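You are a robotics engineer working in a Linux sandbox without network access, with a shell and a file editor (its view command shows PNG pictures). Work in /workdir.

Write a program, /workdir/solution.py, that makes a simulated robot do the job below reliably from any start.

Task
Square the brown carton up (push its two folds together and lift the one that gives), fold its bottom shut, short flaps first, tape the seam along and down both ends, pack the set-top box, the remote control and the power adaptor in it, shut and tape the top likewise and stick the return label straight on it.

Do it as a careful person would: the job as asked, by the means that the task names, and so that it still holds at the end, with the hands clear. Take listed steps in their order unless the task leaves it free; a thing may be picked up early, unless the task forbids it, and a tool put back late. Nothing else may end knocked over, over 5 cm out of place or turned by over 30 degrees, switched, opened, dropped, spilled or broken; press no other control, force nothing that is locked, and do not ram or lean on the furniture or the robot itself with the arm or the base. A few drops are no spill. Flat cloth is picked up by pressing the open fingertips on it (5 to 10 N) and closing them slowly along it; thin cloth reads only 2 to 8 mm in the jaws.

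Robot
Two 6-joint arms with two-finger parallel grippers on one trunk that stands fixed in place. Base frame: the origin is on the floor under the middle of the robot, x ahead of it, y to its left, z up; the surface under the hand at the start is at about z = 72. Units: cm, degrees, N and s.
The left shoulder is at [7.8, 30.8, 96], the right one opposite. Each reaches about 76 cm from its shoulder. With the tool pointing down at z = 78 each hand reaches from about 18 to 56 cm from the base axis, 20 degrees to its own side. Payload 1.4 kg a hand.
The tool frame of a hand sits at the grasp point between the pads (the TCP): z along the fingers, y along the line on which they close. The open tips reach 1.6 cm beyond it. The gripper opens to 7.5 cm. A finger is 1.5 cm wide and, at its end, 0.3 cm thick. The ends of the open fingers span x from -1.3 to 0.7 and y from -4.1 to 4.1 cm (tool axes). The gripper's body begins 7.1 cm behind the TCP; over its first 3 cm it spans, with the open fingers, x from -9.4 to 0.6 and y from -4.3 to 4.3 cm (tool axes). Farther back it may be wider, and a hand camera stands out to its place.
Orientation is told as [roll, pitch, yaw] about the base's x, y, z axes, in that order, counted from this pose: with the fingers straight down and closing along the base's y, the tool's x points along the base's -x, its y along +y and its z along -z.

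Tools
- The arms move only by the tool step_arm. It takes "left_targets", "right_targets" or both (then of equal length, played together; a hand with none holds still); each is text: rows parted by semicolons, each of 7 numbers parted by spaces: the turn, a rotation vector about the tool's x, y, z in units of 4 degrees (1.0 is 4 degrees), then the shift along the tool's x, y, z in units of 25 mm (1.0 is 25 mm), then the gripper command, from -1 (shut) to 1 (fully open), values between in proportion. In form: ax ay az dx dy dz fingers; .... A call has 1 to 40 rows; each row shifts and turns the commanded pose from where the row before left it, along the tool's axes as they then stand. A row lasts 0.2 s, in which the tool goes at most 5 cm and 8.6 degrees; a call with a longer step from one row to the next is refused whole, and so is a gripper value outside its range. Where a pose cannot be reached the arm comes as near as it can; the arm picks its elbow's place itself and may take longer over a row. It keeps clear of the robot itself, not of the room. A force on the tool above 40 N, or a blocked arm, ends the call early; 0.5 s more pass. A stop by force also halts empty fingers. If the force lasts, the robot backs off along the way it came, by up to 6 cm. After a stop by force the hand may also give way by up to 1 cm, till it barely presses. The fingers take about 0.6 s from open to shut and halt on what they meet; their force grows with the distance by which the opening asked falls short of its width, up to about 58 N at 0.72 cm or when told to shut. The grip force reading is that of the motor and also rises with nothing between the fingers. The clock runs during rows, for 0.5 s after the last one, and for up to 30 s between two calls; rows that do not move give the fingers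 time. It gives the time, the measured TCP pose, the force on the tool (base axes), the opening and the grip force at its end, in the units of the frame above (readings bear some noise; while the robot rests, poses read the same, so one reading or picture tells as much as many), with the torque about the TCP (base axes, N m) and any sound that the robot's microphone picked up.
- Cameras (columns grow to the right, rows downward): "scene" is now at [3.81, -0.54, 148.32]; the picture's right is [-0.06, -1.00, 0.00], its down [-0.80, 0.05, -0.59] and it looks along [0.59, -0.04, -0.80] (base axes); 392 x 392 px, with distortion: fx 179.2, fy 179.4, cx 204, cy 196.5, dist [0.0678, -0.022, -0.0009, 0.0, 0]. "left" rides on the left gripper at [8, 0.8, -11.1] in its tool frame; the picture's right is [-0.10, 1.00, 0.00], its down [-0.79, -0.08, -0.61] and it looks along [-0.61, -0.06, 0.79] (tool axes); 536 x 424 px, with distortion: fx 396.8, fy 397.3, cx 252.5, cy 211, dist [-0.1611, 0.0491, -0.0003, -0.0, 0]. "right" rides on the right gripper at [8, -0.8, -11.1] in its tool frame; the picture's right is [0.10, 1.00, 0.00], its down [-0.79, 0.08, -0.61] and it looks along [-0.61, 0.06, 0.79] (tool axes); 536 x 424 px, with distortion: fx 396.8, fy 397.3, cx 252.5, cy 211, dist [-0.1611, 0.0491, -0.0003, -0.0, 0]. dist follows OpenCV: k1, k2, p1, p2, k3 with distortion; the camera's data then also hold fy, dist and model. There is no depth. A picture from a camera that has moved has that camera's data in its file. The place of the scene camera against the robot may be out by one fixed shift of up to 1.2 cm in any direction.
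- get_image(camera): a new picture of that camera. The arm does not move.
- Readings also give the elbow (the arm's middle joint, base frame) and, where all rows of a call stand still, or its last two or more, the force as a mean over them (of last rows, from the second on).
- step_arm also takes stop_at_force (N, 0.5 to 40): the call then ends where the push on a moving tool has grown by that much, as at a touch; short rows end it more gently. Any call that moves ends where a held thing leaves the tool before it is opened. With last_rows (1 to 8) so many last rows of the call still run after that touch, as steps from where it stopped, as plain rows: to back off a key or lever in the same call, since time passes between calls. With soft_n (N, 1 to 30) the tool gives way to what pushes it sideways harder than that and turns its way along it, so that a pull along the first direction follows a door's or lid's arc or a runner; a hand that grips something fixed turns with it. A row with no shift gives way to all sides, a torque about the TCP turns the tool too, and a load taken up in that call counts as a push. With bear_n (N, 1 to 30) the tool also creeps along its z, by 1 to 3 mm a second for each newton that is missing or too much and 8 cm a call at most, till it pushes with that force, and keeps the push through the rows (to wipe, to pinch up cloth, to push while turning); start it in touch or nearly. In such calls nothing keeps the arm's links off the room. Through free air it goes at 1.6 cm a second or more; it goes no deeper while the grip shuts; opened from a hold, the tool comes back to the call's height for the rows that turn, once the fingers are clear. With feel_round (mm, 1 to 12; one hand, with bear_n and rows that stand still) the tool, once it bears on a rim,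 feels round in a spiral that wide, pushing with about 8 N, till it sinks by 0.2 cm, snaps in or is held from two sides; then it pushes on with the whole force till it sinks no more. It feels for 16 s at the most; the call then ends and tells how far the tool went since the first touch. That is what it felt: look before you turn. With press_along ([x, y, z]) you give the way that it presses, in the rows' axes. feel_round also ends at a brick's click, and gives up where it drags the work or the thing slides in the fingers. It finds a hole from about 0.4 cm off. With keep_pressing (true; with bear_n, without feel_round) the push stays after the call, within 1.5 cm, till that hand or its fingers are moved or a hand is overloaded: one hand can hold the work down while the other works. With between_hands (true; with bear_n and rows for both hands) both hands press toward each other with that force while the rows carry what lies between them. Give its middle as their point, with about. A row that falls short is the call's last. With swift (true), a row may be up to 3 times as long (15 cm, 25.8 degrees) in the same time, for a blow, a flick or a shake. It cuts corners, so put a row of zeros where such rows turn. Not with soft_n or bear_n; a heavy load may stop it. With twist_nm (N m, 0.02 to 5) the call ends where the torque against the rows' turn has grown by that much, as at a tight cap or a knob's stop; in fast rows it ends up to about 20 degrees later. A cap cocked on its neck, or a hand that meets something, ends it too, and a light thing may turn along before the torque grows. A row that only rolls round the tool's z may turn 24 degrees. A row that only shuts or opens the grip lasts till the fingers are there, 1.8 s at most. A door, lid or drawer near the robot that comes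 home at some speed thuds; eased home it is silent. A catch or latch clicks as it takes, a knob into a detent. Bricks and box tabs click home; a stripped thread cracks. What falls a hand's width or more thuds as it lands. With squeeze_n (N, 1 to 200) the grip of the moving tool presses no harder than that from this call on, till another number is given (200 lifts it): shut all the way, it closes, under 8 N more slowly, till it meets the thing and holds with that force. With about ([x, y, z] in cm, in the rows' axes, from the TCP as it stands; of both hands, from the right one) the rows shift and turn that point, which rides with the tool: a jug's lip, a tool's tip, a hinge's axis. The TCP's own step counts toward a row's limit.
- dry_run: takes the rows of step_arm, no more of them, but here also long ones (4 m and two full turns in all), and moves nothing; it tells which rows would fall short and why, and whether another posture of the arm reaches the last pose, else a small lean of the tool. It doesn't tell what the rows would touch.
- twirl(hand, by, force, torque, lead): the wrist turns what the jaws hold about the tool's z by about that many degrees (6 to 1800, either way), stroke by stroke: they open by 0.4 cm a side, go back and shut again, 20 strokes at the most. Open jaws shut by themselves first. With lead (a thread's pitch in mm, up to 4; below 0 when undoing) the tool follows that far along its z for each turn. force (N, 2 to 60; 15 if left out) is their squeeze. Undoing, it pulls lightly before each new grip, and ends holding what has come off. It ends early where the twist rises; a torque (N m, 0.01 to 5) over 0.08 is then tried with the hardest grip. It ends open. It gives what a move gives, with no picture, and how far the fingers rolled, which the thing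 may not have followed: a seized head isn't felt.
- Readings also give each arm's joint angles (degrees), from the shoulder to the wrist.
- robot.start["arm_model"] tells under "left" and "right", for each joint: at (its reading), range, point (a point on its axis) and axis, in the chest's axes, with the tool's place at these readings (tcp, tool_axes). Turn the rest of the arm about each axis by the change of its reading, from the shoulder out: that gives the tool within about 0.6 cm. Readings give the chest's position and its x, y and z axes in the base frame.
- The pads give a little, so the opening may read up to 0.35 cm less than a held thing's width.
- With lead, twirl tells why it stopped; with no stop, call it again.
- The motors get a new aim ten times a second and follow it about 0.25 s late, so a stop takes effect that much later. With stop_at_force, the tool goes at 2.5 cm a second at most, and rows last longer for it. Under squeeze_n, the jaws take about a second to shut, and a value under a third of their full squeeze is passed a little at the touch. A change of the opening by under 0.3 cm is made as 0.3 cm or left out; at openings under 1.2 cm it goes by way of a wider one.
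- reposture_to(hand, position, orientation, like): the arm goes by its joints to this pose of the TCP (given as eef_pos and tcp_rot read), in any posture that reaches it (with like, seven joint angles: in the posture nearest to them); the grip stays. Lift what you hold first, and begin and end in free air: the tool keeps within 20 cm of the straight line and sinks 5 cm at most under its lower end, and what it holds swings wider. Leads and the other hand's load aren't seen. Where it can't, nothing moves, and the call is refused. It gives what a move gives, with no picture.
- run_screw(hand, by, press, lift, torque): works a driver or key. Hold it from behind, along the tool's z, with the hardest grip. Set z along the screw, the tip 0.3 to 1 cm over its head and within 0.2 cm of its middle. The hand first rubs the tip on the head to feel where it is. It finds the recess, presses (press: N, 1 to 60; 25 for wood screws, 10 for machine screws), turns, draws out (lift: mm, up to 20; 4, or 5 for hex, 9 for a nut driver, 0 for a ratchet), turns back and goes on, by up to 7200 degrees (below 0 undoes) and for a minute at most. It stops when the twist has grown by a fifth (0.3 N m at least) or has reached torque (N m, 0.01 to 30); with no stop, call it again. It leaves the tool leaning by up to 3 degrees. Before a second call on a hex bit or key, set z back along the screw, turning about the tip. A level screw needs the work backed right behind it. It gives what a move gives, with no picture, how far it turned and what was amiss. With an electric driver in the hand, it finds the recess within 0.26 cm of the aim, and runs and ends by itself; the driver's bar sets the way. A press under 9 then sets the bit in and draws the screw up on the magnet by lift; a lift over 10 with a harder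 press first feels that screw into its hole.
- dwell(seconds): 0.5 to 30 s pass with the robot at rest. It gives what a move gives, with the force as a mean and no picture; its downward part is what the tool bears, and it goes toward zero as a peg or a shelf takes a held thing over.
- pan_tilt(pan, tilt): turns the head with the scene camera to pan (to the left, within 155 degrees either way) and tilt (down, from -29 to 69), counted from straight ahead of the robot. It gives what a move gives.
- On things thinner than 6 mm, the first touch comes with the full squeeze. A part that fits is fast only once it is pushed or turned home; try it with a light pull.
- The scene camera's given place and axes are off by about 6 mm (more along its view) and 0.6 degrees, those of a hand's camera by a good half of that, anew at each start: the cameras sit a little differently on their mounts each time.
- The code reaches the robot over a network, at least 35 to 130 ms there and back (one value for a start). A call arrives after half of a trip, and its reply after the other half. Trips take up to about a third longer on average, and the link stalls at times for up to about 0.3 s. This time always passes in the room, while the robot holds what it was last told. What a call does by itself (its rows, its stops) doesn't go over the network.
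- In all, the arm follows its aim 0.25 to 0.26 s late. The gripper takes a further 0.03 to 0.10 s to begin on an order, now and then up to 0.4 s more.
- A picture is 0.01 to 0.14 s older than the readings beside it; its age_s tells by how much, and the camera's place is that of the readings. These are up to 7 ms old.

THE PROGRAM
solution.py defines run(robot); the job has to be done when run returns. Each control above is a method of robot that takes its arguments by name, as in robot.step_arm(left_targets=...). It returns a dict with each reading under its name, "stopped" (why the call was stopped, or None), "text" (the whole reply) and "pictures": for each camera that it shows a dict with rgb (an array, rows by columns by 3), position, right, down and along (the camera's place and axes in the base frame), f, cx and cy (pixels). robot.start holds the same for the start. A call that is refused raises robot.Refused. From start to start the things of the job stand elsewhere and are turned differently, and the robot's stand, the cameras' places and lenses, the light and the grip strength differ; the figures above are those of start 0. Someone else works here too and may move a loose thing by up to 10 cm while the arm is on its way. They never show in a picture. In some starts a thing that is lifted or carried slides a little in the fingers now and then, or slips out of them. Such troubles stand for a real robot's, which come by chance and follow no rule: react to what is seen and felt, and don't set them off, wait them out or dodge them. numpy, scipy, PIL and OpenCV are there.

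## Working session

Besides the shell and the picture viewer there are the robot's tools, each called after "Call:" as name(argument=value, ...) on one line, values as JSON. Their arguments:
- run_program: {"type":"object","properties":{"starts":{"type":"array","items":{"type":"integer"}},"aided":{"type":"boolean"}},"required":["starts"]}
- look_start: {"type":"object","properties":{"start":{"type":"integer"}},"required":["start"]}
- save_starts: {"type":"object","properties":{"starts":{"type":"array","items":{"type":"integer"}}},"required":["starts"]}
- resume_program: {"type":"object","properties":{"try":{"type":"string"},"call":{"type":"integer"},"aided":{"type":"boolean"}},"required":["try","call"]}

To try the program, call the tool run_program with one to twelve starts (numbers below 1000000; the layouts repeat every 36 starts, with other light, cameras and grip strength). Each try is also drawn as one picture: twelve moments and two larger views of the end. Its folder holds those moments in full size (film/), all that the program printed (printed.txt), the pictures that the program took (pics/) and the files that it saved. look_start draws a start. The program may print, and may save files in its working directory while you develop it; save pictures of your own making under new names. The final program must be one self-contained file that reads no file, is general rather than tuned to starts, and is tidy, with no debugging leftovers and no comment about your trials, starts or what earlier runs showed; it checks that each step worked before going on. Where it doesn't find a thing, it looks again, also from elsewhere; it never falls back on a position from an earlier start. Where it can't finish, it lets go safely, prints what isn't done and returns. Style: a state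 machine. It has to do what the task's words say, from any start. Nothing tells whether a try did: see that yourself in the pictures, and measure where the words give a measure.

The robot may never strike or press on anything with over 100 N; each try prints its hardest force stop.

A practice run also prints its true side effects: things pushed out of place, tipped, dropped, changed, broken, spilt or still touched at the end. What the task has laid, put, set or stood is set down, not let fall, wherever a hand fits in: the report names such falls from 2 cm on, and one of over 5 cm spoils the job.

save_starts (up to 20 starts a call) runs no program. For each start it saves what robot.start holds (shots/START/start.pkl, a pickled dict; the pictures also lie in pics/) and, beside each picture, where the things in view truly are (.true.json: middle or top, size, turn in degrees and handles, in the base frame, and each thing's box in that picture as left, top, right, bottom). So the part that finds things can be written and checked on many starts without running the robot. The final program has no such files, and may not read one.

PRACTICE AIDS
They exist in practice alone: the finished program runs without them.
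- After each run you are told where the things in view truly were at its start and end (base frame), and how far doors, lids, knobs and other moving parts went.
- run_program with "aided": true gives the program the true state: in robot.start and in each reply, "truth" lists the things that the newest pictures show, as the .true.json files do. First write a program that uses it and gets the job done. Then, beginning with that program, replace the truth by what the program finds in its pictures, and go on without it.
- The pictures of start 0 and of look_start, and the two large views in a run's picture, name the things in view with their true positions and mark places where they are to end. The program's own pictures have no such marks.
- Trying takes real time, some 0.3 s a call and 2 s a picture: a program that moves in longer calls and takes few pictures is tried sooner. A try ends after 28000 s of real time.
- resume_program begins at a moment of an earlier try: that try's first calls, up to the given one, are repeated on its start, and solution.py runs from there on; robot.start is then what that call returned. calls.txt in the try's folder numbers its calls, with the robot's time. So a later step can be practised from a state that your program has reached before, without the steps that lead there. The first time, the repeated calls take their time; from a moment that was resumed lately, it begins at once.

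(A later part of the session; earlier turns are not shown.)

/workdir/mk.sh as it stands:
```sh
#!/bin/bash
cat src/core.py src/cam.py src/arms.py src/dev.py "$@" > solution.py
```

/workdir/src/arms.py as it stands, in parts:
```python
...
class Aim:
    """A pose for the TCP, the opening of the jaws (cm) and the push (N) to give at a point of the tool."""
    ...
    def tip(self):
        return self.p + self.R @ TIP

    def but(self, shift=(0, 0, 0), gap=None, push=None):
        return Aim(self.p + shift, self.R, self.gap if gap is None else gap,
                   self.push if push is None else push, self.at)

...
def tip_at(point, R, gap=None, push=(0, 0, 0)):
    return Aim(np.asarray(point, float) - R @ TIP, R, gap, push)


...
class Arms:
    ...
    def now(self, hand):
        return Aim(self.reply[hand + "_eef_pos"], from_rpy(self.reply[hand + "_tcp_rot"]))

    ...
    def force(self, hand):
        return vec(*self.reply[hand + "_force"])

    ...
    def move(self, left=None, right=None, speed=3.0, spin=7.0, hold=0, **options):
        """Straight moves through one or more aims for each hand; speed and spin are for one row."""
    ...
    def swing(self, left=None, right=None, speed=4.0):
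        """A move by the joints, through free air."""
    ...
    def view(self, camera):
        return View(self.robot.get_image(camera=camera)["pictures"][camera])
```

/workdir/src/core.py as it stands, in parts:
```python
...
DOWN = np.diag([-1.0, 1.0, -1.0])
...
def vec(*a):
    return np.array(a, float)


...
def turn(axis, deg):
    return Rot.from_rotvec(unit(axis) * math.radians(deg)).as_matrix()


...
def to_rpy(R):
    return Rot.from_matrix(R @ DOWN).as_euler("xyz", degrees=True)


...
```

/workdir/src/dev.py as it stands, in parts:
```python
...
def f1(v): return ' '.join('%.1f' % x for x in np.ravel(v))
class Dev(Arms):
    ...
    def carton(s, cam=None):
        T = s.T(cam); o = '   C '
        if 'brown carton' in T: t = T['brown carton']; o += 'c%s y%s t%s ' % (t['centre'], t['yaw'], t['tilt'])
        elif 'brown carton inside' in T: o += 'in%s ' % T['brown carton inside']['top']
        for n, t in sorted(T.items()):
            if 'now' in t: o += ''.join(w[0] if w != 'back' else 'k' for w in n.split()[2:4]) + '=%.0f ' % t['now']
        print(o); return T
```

View /workdir/start0/pics/000_scene.png

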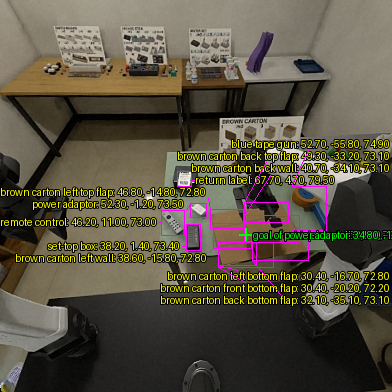

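```bash
cd /workdir && ls runs runs/*/pics | head -150; ls v; cat shots/0/pics/*scene*.true.json | head -c 6000; cat off.py mont.py crop.py lay.py
```

```text
runs:
002_start1
004_start4
005_start4
006_start4
007_start24
008_start24
009_start32
010_start32
011_start32
012_start32
013_start32
014_start0

runs/002_start1/pics:
000_left.json
000_left.png
000_right.json
000_right.png
000_scene.json
000_scene.png

runs/004_start4/pics:
000_left.json
000_left.png
000_right.json
000_right.png
000_scene.json
000_scene.png
005_scene.json
005_scene.png
007_right.json
007_right.png
009_right.json
009_right.png
012_right.json
012_right.png
014_right.json
014_right.png
015_left.json
015_left.png
017_right.json
017_right.png
018_left.json
018_left.png

runs/005_start4/pics:
000_left.json
000_left.png
000_right.json
000_right.png
000_scene.json
000_scene.png
003_right.json
003_right.png
006_right.json
006_right.png
008_right.json
008_right.png
009_left.json
009_left.png
011_right.json
011_right.png
012_left.json
012_left.png
015_right.json
015_right.png
016_left.json
016_left.png
018_right.json
018_right.png

runs/006_start4/pics:
000_left.json
000_left.png
000_right.json
000_right.png
000_scene.json
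000_scene.png
004_right.json
004_right.png
006_right.json
006_right.png
008_right.json
008_right.png
011_right.json
011_right.png
013_right.json
013_right.png
016_right.json
016_right.png
018_right.json
018_right.png

runs/007_start24/pics:
000_left.json
000_left.png
000_right.json
000_right.png
000_scene.json
000_scene.png
002_left.json
002_left.png
005_left.json
005_left.png
007_left.json
007_left.png
008_right.json
008_right.png
010_right.json
010_right.png

runs/008_start24/pics:
000_left.json
000_left.png
000_right.json
000_right.png
000_scene.json
000_scene.png
002_left.json
002_left.png
005_left.json
005_left.png
016_scene.json
016_scene.png
023_scene.json
023_scene.png
026_scene.json
026_scene.png
030_scene.json
030_scene.png
033_scene.json
033_scene.png
036_scene.json
036_scene.png

runs/009_start32/pics:
000_left.json
000_left.png
000_right.json
000_right.png
000_scene.json
000_scene.png
001_scene.json
001_scene.png
009_scene.json
009_scene.png
012_scene.json
012_scene.png
016_scene.json
a.png
m.png
s0.png
{"time_s": 0.0, "things": [{"name": "brown carton", "centre": [39.0, -19.2, 72.2], "size": [22.0, 9.6, 0.4], "yaw": -83.0, "tilt": 0, "foot_top_z": [72.0, 72.3]}, {"name": "set-top box", "centre": [38.2, 1.4, 73.4], "size": [11.0, 5.6, 2.8], "yaw": -180.0, "tilt": 0, "foot_top_z": [72.0, 74.8], "box": [186, 224, 200, 250]}, {"name": "brown carton inside", "top": [34.8, -19.7, 79.8], "size": [20.8, 13.8], "yaw": -83.0}, {"name": "remote control", "centre": [46.2, 11.0, 73.0], "size": [13.5, 3.8, 2.0], "yaw": 36.0, "tilt": 0, "foot_top_z": [72.0, 74.0], "box": [161, 210, 184, 235]}, {"name": "power adaptor", "centre": [52.3, -1.2, 73.5], "size": [7.9, 4.2, 3.0], "yaw": 46.0, "tilt": 0, "foot_top_z": [72.0, 75.0], "box": [190, 203, 206, 217]}, {"name": "return label",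 "centre": [67.7, 4.7, 79.5], "size": [6.0, 10.0, 0.0], "yaw": -96.0, "tilt": 0, "foot_top_z": [79.4, 79.6], "box": [177, 171, 191, 186]}, {"name": "brown carton left bottom flap", "centre": [30.4, -16.7, 72.8], "handles": [[27.7, -19.4, 72.9]], "moves": "turns", "axis": [0.11, -0.99, 0.03], "pivot": [34.2, -16.3, 72.8], "now": 0.0, "shut_open": [90.0, 0.0], "box": [218, 241, 256, 265]}, {"name": "brown carton left wall", "centre": [38.6, -15.8, 72.8], "moves": "turns", "axis": [-0.99, -0.11, 0.0], "pivot": [39.4, -23.2, 72.9], "now": 2.0, "shut_open": [90.0, 0.0], "box": [213, 223, 251, 248]}, {"name": "brown carton front bottom flap", "centre": [30.4, -20.2, 72.2], "handles": [[27.0, -17.0, 72.2]], "moves": "turns", "axis": [-0.11, 0.99, 0.0], "pivot": [34.2, -19.8, 72.2], "now": 0.0, "shut_open": [90.0, 0.0], "box": [218, 242, 273, 267]}, {"name": "brown carton left top flap", "centre": [46.8, -14.8, 72.8], "handles": [[49.7, -14.5, 72.8]], "moves": "turns", "axis": [-0.11, 0.99, -0.03], "pivot": [43.0, -15.2, 72.8], "now": 0.0, "shut_open": [90.0, 0.0], "box": [210, 209, 243, 228]}, {"name": "brown carton back bottom flap", "centre": [32.1, -35.1, 73.1], "handles": [[29.5, -39.0, 73.1]], "moves": "turns", "axis": [0.11, -0.99, 0.0], "pivot": [35.9, -34.7, 73.1], "now": 0.0, "shut_open": [90.0, 0.0], "box": [252, 234, 308, 260]}, {"name": "brown carton front top flap", "centre": [47.6, -18.3, 72.2], "handles": [[50.5, -17.9, 72.2]], "moves": "turns", "axis": [0.11, -0.99, 0.0], "pivot": [43.8, -18.7, 72.2], "now": 0.0, "shut_open": [90.0, 0.0]}, {"name": "brown carton back wall", "centre": [40.7, -34.1, 73.1], "moves": "turns", "axis": [-0.99, -0.11, 0.0], "pivot": [41.9, -45.1, 72.9], "now": 178.0, "shut_open": [90.0, 0.0], "box": [244, 215, 299, 242]}, {"name": "brown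 carton back top flap", "centre": [49.3, -33.2, 73.1], "handles": [[52.2, -32.8, 73.1]], "moves": "turns", "axis": [-0.11, 0.99, 0.0], "pivot": [45.5, -33.6, 73.1], "now": 0.0, "shut_open": [90.0, 0.0], "box": [244, 202, 288, 222]}, {"name": "blue tape gun", "centre": [52.7, -55.8, 74.9], "size": [30.7, 12.5, 5.8], "yaw": 0.0, "tilt": 0, "foot_top_z": [72.0, 77.8], "handles": [[43.4, -57.5, 74.9]], "box": [291, 186, 326, 230]}]}import pickle,json,glob,sys,os
exec(open('/workdir/src/core.py').read()+open('/workdir/src/cam.py').read()+open('/workdir/src/arms.py').read()+open('/workdir/src/dev.py').read())
def truth(s):
    T={}
    for c in('scene','left','right'):
        for t in json.load(open(f'/workdir/shots/{s}/pics/000_{c}.true.json'))['things']: T[t['name']]=t
    return T
def loadview(f):
    p=json.load(open(f[:-4]+'.json'));p['rgb']=cv2.imread(f)[...,::-1].copy();return View(p)
import sys,cv2,numpy as np
# usage: mont.py out cols scale files... ; hand pictures are turned by 180
out,cols,sc=sys.argv[1],int(sys.argv[2]),float(sys.argv[3]);ims=[]
for f in sys.argv[4:]:
    im=cv2.imread(f)
    if ('left' in f.split('/')[-1] or 'right' in f.split('/')[-1]): im=im[::-1,::-1].copy()
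    im=cv2.resize(im,None,fx=sc,fy=sc,interpolation=cv2.INTER_CUBIC if sc>1 else cv2.INTER_AREA)
    cv2.putText(im,f.split('/')[-1][:-4],(4,14),0,0.5,(0,255,255),1);ims.append(im)
H=max(i.shape[0] for i in ims);W=max(i.shape[1] for i in ims)
ims=[cv2.copyMakeBorder(i,0,H-i.shape[0],0,W-i.shape[1],0) for i in ims]
while len(ims)%cols: ims.append(ims[0]*0)
cv2.imwrite(out,np.vstack([np.hstack(ims[i:i+cols]) for i in range(0,len(ims),cols)]))
import sys,cv2,numpy as np,glob,os,json
from off import *
# crop.py cols size x y z half files...: scene crops round a point, hand pictures whole
cols,S=int(sys.argv[1]),int(sys.argv[2]);c=vec(*map(float,sys.argv[3:6]));half=int(sys.argv[6]);ims=[]
for f in sys.argv[7:]:
    im=cv2.imread(f);b=os.path.basename(f)
    if 'scene' in b:
        u,v=loadview(f).project(c).astype(int);im=cv2.copyMakeBorder(im,half,half,half,half,0)[v:v+2*half,u:u+2*half];im=cv2.resize(im,(S,S),interpolation=cv2.INTER_CUBIC)
    else:
        im=cv2.resize(im[::-1,::-1],(S,int(S*424/536)),interpolation=cv2.INTER_AREA);im=cv2.copyMakeBorder(im,0,S-im.shape[0],0,0,0)
    im=(255*(im/255.)**0.8).astype(np.uint8);cv2.putText(im,b[:-4],(4,14),0,0.5,(0,255,255),1);ims.append(im)
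while len(ims)%cols: ims.append(ims[0]*0)
cv2.imwrite('v/a.png',np.vstack([np.hstack(ims[i:i+cols]) for i in range(0,len(ims),cols)]))
from off import *
ims=[]
for s in range(36):
    v=View(pickle.load(open(f'shots/{s}/start.pkl','rb'))['pictures']['scene']);T=truth(s)
    st=0.4;im=v.plane(vec(100,45,72),-Y,-X,(125,85),st)[...,::-1].copy()
    im=np.clip(im*1.4,0,255).astype(np.uint8)
    def box(c,sz,yaw,col):
        u=vec(math.cos(math.radians(yaw)),math.sin(math.radians(yaw)));w=vec(-u[1],u[0])
        P=[np.array(c[:2])+a*u*sz[0]/2+b*w*sz[1]/2 for a,b in((1,1),(1,-1),(-1,-1),(-1,1))]
        cv2.polylines(im,[np.array([[(45-p[1])/st,(100-p[0])/st] for p in P]).astype(np.int32)],True,col,1)
    t=T['brown carton inside'];y=math.radians(t['yaw']);u=vec(math.cos(y),math.sin(y));w=vec(-u[1],u[0])
    box(np.array(t['top'][:2])+4.2*w+7.5*u,(37,24.8),t['yaw'],(0,255,255))
    for n in('set-top box','remote control','power adaptor','return label','blue tape gun'):
        if n in T: box(T[n]['centre'],T[n]['size'],T[n]['yaw'],(255,0,255))
    cv2.putText(im,str(s),(3,14),0,.5,(0,255,255),2);ims.append(im)
cv2.imwrite('v/a.png',np.vstack([np.hstack(ims[i:i+6]) for i in range(0,36,6)]))
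```

```bash
cd /workdir && python lay.py && python mont.py v/b.png 3 1 runs/004_start4/pics/0{07,09,12,14,17}_right.png runs/004_start4/pics/015_left.png && python mont.py v/c.png 3 1 runs/006_start4/pics/0{04,06,08,11,13,16}_right.png
```

```text
(no output)
```

View /workdir/v/a.png

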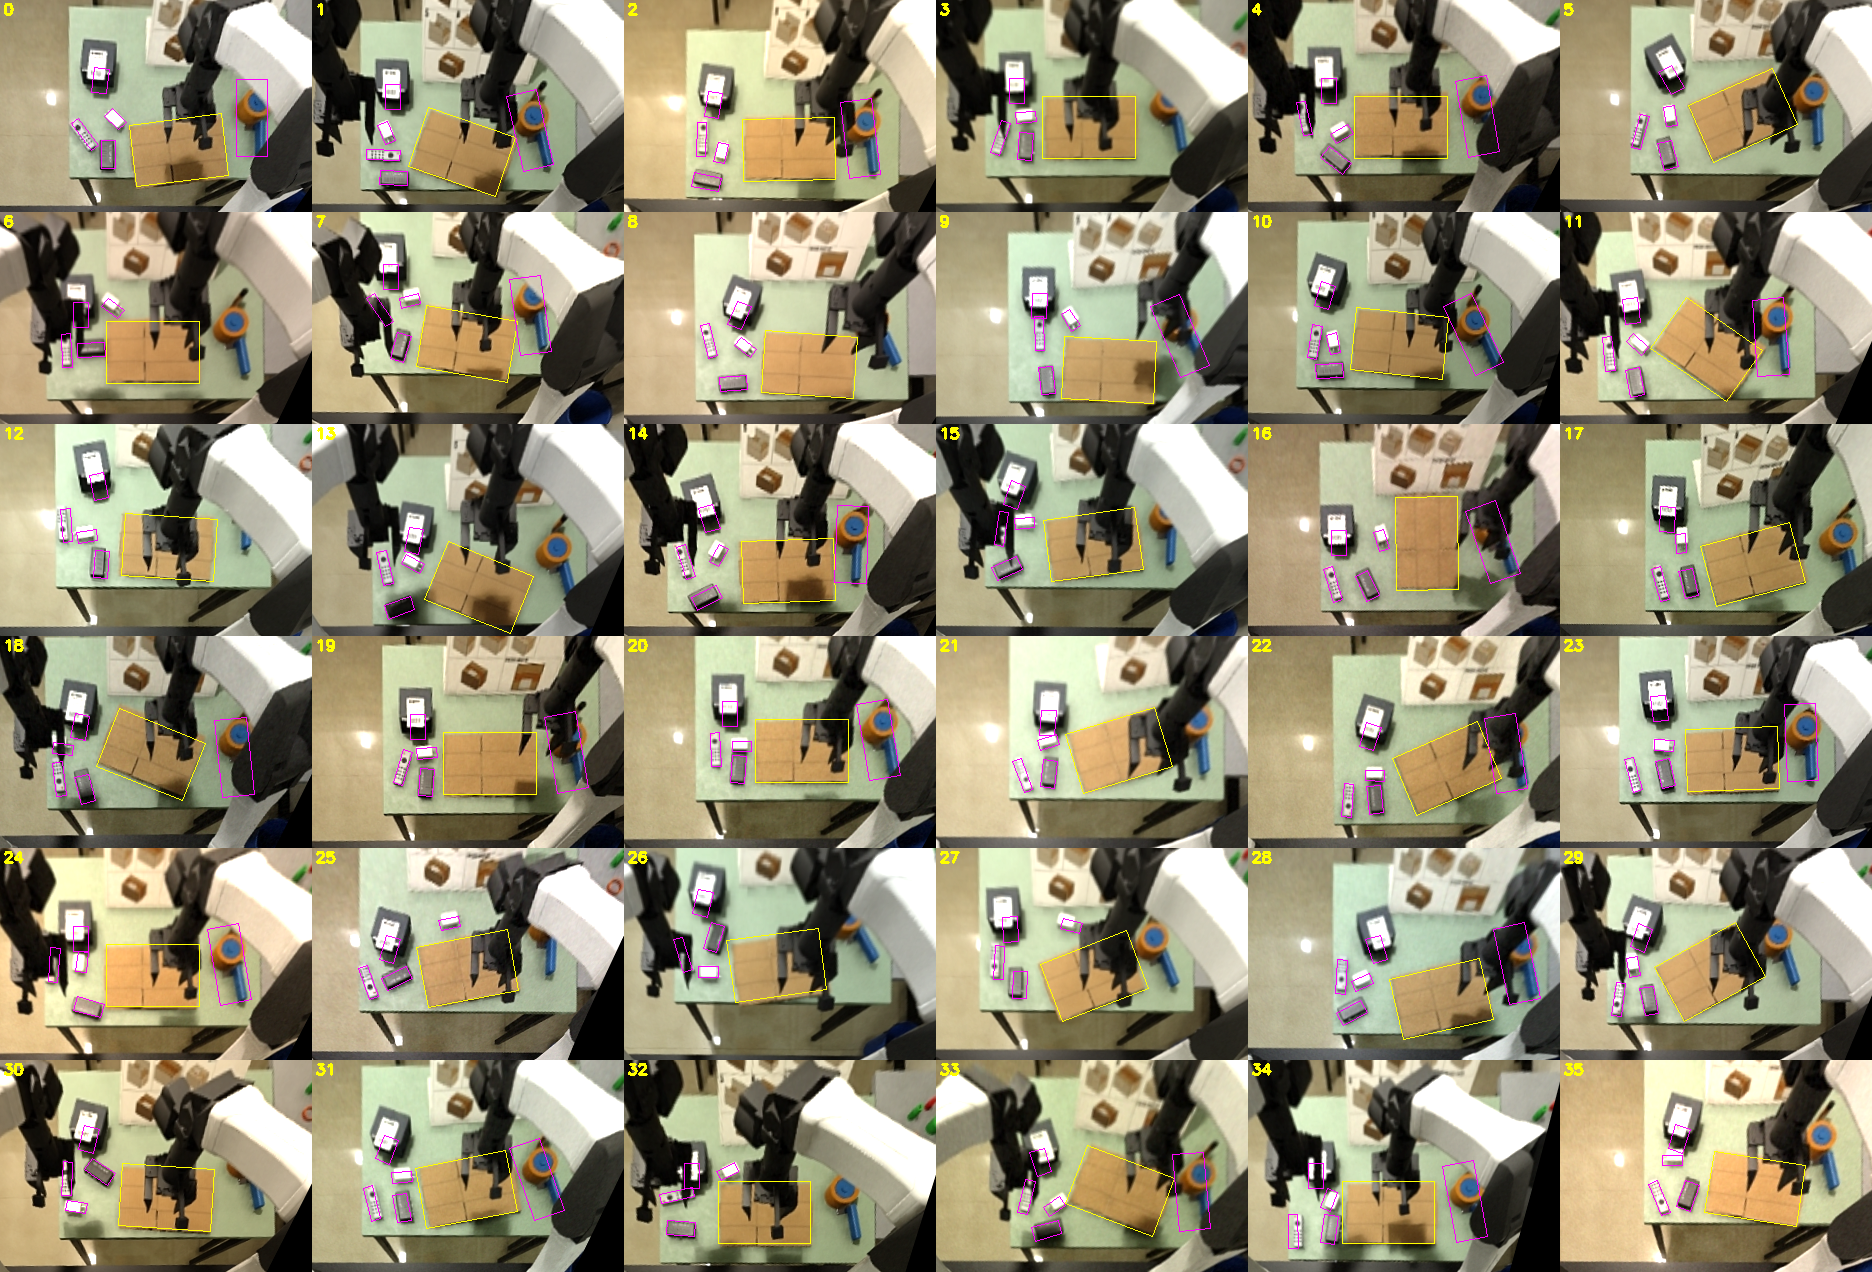

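View /workdir/v/b.png

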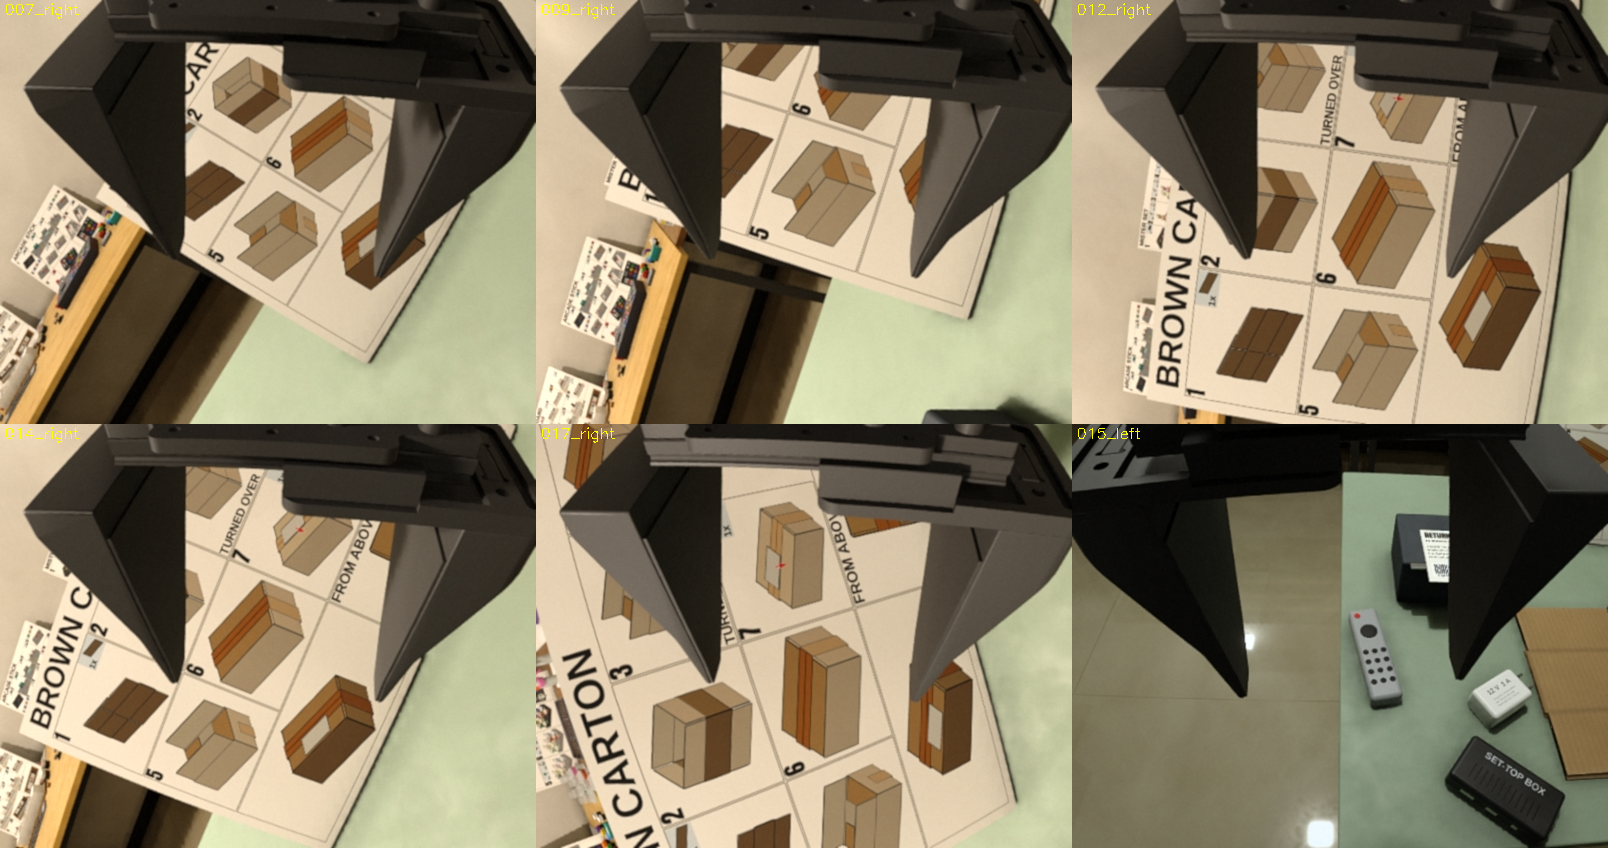

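View /workdir/v/c.png

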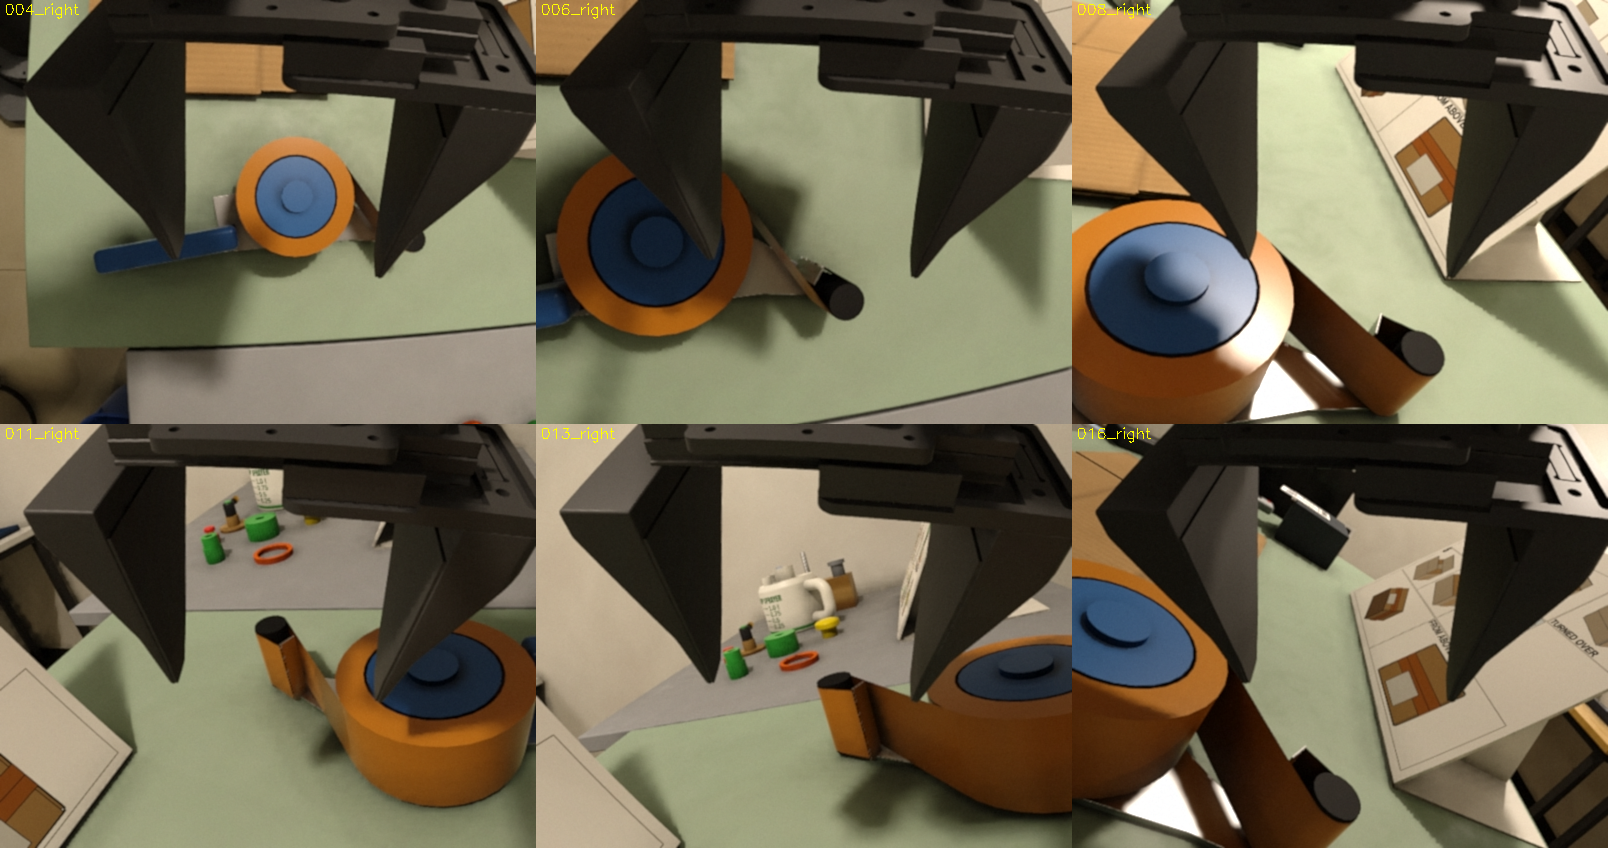

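```bash
cd /workdir && cat > ex/e4.py <<'EOF'
def lw(d):
    T = d.T(); t = T['brown carton left wall']['now'] if 'brown carton left wall' in T else 180 - T['brown carton back wall']['now']
    return t, T['brown carton']['tilt'] if 'brown carton' in T else -1
def run(robot):
    d = Dev(robot)
    d.swing(Aim((30, 35, 97), DOWN), Aim((30, -35, 97), DOWN))
    T = d.T('scene'); c = vec(*T['brown carton']['centre']); yaw = T['brown carton']['yaw']; u = turn(Z, yaw) @ X; v = np.cross(Z, u)
    c[2] = 72.0; c = c - 7.0 * v
    RL = turn(Z, yaw + 90) @ turn(X, -12) @ DOWN; RR = turn(Z, yaw + 90) @ turn(X, 22) @ DOWN
    up = [tip_at(c - 12.6 * u + 4 * Z, RL, 0), tip_at(c + 27.8 * u + 4 * Z, RR, 0)]
    d.move([up[0].but(8 * Z), up[0]], [up[1].but(8 * Z), up[1]])
    d.move(up[0].but(-4 * Z, push=-2 * Z), up[1].but(-4 * Z, push=-1 * Z), speed=1)
    d.view('left'); d.view('right')
    zl = d.now('left').tip[2] - 72; zr = d.now('right').tip[2] - 72
    f = lambda h: f1(np.r_[(d.now(h).tip - c) @ u, (d.now(h).tip - c) @ v, d.now(h).tip[2], to_rpy(d.now(h).R)[0], d.force(h) @ u, d.force(h)[2]])
    for F in (0, 2, 4, 6, 8, 10, 12, 14, 16, 18, 20):
        d.move(tip_at(c - 11.3 * u + zl * Z, RL, push=F * u - 3 * Z), tip_at(c + 26.3 * u + (zr if F < 5 else zr + 1.0) * Z, RR, push=-F * u), speed=0.7, hold=1)
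        print(F, 'L', f('left'), '| R', f('right'), lw(d))
        if lw(d)[0] > 20 or d.reply['stopped']: break
    d.view('left'); d.view('right'); d.carton('scene')
EOF
./mk.sh ex/e4.py
```

```text
(no output)
```

Call:
run_program(starts=[4], aided=true)

```text
start 4: the program ran to its end; ended at 19 s after 20 calls; force stops 0; side effects: rt carton right bottom is still touched; rt carton front bottom is still touched; rt carton left bottom is still touched; picture: runs/015_start4/film.png
truly, at the start (base frame, cm): brown carton middle [49.0, -8.7, 72.2], turned -90.0 degrees; set-top box middle [35.7, 9.8, 73.4], turned -129.0 degrees; brown carton inside top [44.8, -8.7, 79.8], turned -90.0 degrees; remote control middle [52.6, 22.4, 73.0], turned 11.0 degrees; power adaptor middle [46.5, 7.4, 73.5], turned -59.0 degrees; return label middle [63.8, 12.8, 79.5], turned -90.0 degrees; brown carton front bottom flap middle [40.4, -8.7, 72.2], turned to 0.0 degrees (shut 90.0, open 0.0); brown carton left bottom flap middle [40.8, -5.2, 72.8], turned to 0.0 degrees (shut 90.0, open 0.0); brown carton back bottom flap middle [40.4, -23.7, 73.1], turned to 0.0 degrees (shut 90.0, open 0.0); brown carton left wall middle [49.0, -5.2, 72.8], turned to 2.0 degrees (shut 90.0, open 0.0); brown carton back wall middle [49.0, -23.7, 73.1], turned to 178.0 degrees (shut 90.0, open 0.0); brown carton front top flap middle [57.6, -8.7, 72.2], turned to 0.0 degrees (shut 90.0, open 0.0); brown carton left top flap middle [57.2, -5.2, 72.8], turned to 0.0 degrees (shut 90.0, open 0.0); brown carton back top flap middle [57.6, -23.7, 73.1], turned to 0.0 degrees (shut 90.0, open 0.0); blue tape gun middle [53.4, -46.8, 74.9], turned 10.0 degrees; label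 feeder middle [67.1, 12.8, 75.7], turned -90.0 degrees
truly, at the end (base frame, cm): set-top box middle [35.7, 9.8, 73.4], turned -129.0 degrees; brown carton inside top [45.0, -7.9, 80.1], turned -92.0 degrees; remote control middle [52.6, 22.4, 73.0], turned 11.0 degrees; power adaptor middle [46.5, 7.4, 73.5], turned -59.0 degrees; return label middle [63.8, 12.8, 79.5], turned -90.0 degrees; brown carton left bottom flap middle [41.1, -4.4, 73.0], turned to 0.4 degrees (shut 90.0, open 0.0); brown carton right bottom flap middle [40.4, -26.4, 73.1], turned to 0.5 degrees (shut 90.0, open 0.0); brown carton left wall middle [49.3, -4.7, 73.0], turned to 2.0 degrees (shut 90.0, open 0.0); brown carton front bottom flap middle [40.6, -7.9, 72.4], turned to -0.0 degrees (shut 90.0, open 0.0); brown carton back bottom flap middle [40.1, -22.9, 73.7], turned to -0.1 degrees (shut 90.0, open 0.0); brown carton back wall middle [48.7, -23.1, 73.7], turned to 178.0 degrees (shut 90.0, open 0.0); brown carton left top flap middle [57.6, -4.9, 73.0], turned to 0.0 degrees (shut 90.0, open 0.0); blue tape gun middle [53.4, -46.8, 74.9], turned 10.0 degrees; brown carton back top flap middle [57.4, -23.4, 73.7], turned to 0.0 degrees (shut 90.0, open 0.0); brown carton front top flap middle [57.8, -8.5, 72.4], turned to -0.0 degrees (shut 90.0, open 0.0); label feeder middle [67.1, 12.8, 75.7], turned -90.0 degrees
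truly, parts that move: brown carton front bottom flap turns from 90 (shut) to 0 (open) degrees: 0 at the start, 0 to 0 on the way, -0 at the end; brown carton left bottom flap turns from 90 (shut) to 0 (open) degrees: 0 at the start, 0 to 0.4 on the way, 0.4 at the end; brown carton back bottom flap turns from 90 (shut) to 0 (open) degrees: 0 at the start, -0.1 to 0 on the way, -0.1 at the end; brown carton left wall turns from 90 (shut) to 0 (open) degrees: 2 at the start, 2 to 2 on the way, 2 at the end; brown carton back wall turns from 90 (shut) to 0 (open) degrees: 178 at the start, 178 to 178 on the way, 178 at the end; brown carton front top flap turns from 90 (shut) to 0 (open) degrees: 0 at the start, 0 to 0 on the way, -0 at the end; brown carton left top flap turns from 90 (shut) to 0 (open) degrees: 0 at the start, 0 to 0 on the way, 0 at the end; brown carton back top flap turns from 90 (shut) to 0 (open) degrees: 0 at the start, 0 to 0 on the way, 0 at the end
0 L -12.5 -0.4 72.2 -10.0 -5.4 6.1 | R 26.5 0.2 72.2 21.6 2.9 -0.9 (2.0, 0)
2 L -12.5 -0.5 72.2 -10.1 -7.5 4.9 | R 25.5 -0.1 72.3 23.5 0.9 -1.2 (2.0, 0)
4 L -11.3 -0.3 72.3 -11.8 -8.3 5.0 | R 25.1 -0.2 72.4 24.2 3.4 -0.3 (2.0, 0)
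6 L -11.2 -0.3 72.3 -11.9 -7.8 4.5 | R 25.0 -0.3 73.0 24.3 5.1 -2.9 (2.0, 1)
8 L -11.1 -0.3 72.3 -12.0 -10.9 4.6 | R 24.9 -0.3 73.1 24.4 6.8 -1.0 (2.0, 1)
10 L -11.1 -0.4 72.3 -12.1 -11.8 3.7 | R 24.9 -0.4 73.2 24.5 8.9 -2.0 (2.0, 1)
12 L -11.0 -0.4 72.3 -12.2 -16.2 5.2 | R 24.8 -0.4 73.2 24.6 10.4 -1.3 (2.0, 1)
14 L -10.9 -0.4 72.3 -12.3 -18.1 5.4 | R 24.7 -0.4 73.2 24.7 11.9 -2.4 (2.0, 1)
16 L -10.8 -0.4 72.4 -12.4 -18.0 4.9 | R 24.7 -0.5 73.3 24.8 14.2 -2.4 (2.0, 1)
18 L -10.8 -0.4 72.4 -12.5 -20.0 4.7 | R 24.6 -0.5 73.3 24.9 15.2 -3.2 (2.0, 1)
20 L -10.7 -0.4 72.4 -12.6 -21.0 4.3 | R 24.5 -0.6 73.3 25.0 17.4 -2.4 (2.0, 1)
   C in[45.0, -7.9, 80.1] kb=-0 kt=0 kw=178 fb=-0 ft=-0 lb=0 lt=0 lw=2 rb=0
```

```bash
cd /workdir && ls runs/015_start4/pics runs/015_start4/film; python mont.py v/a.png 2 1.5 $(ls runs/015_start4/pics/0{0[1-9],1[0-9],2[0-9]}_{left,right}.png 2>/dev/null)
```

```text
runs/015_start4/film:
00_0s.png
01_2s.png
02_2s.png
03_7s.png
04_7s.png
05_13s.png
06_13s.png
07_19s.png
08_19s.png
09_19s.png
10_19s.png
11_19s.png

runs/015_start4/pics:
000_left.json
000_left.png
000_right.json
000_right.png
000_scene.json
000_scene.png
002_scene.json
002_scene.png
005_left.json
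005_left.png
007_right.json
007_right.png
021_left.json
021_left.png
022_right.json
022_right.png
023_scene.json
023_scene.png
```

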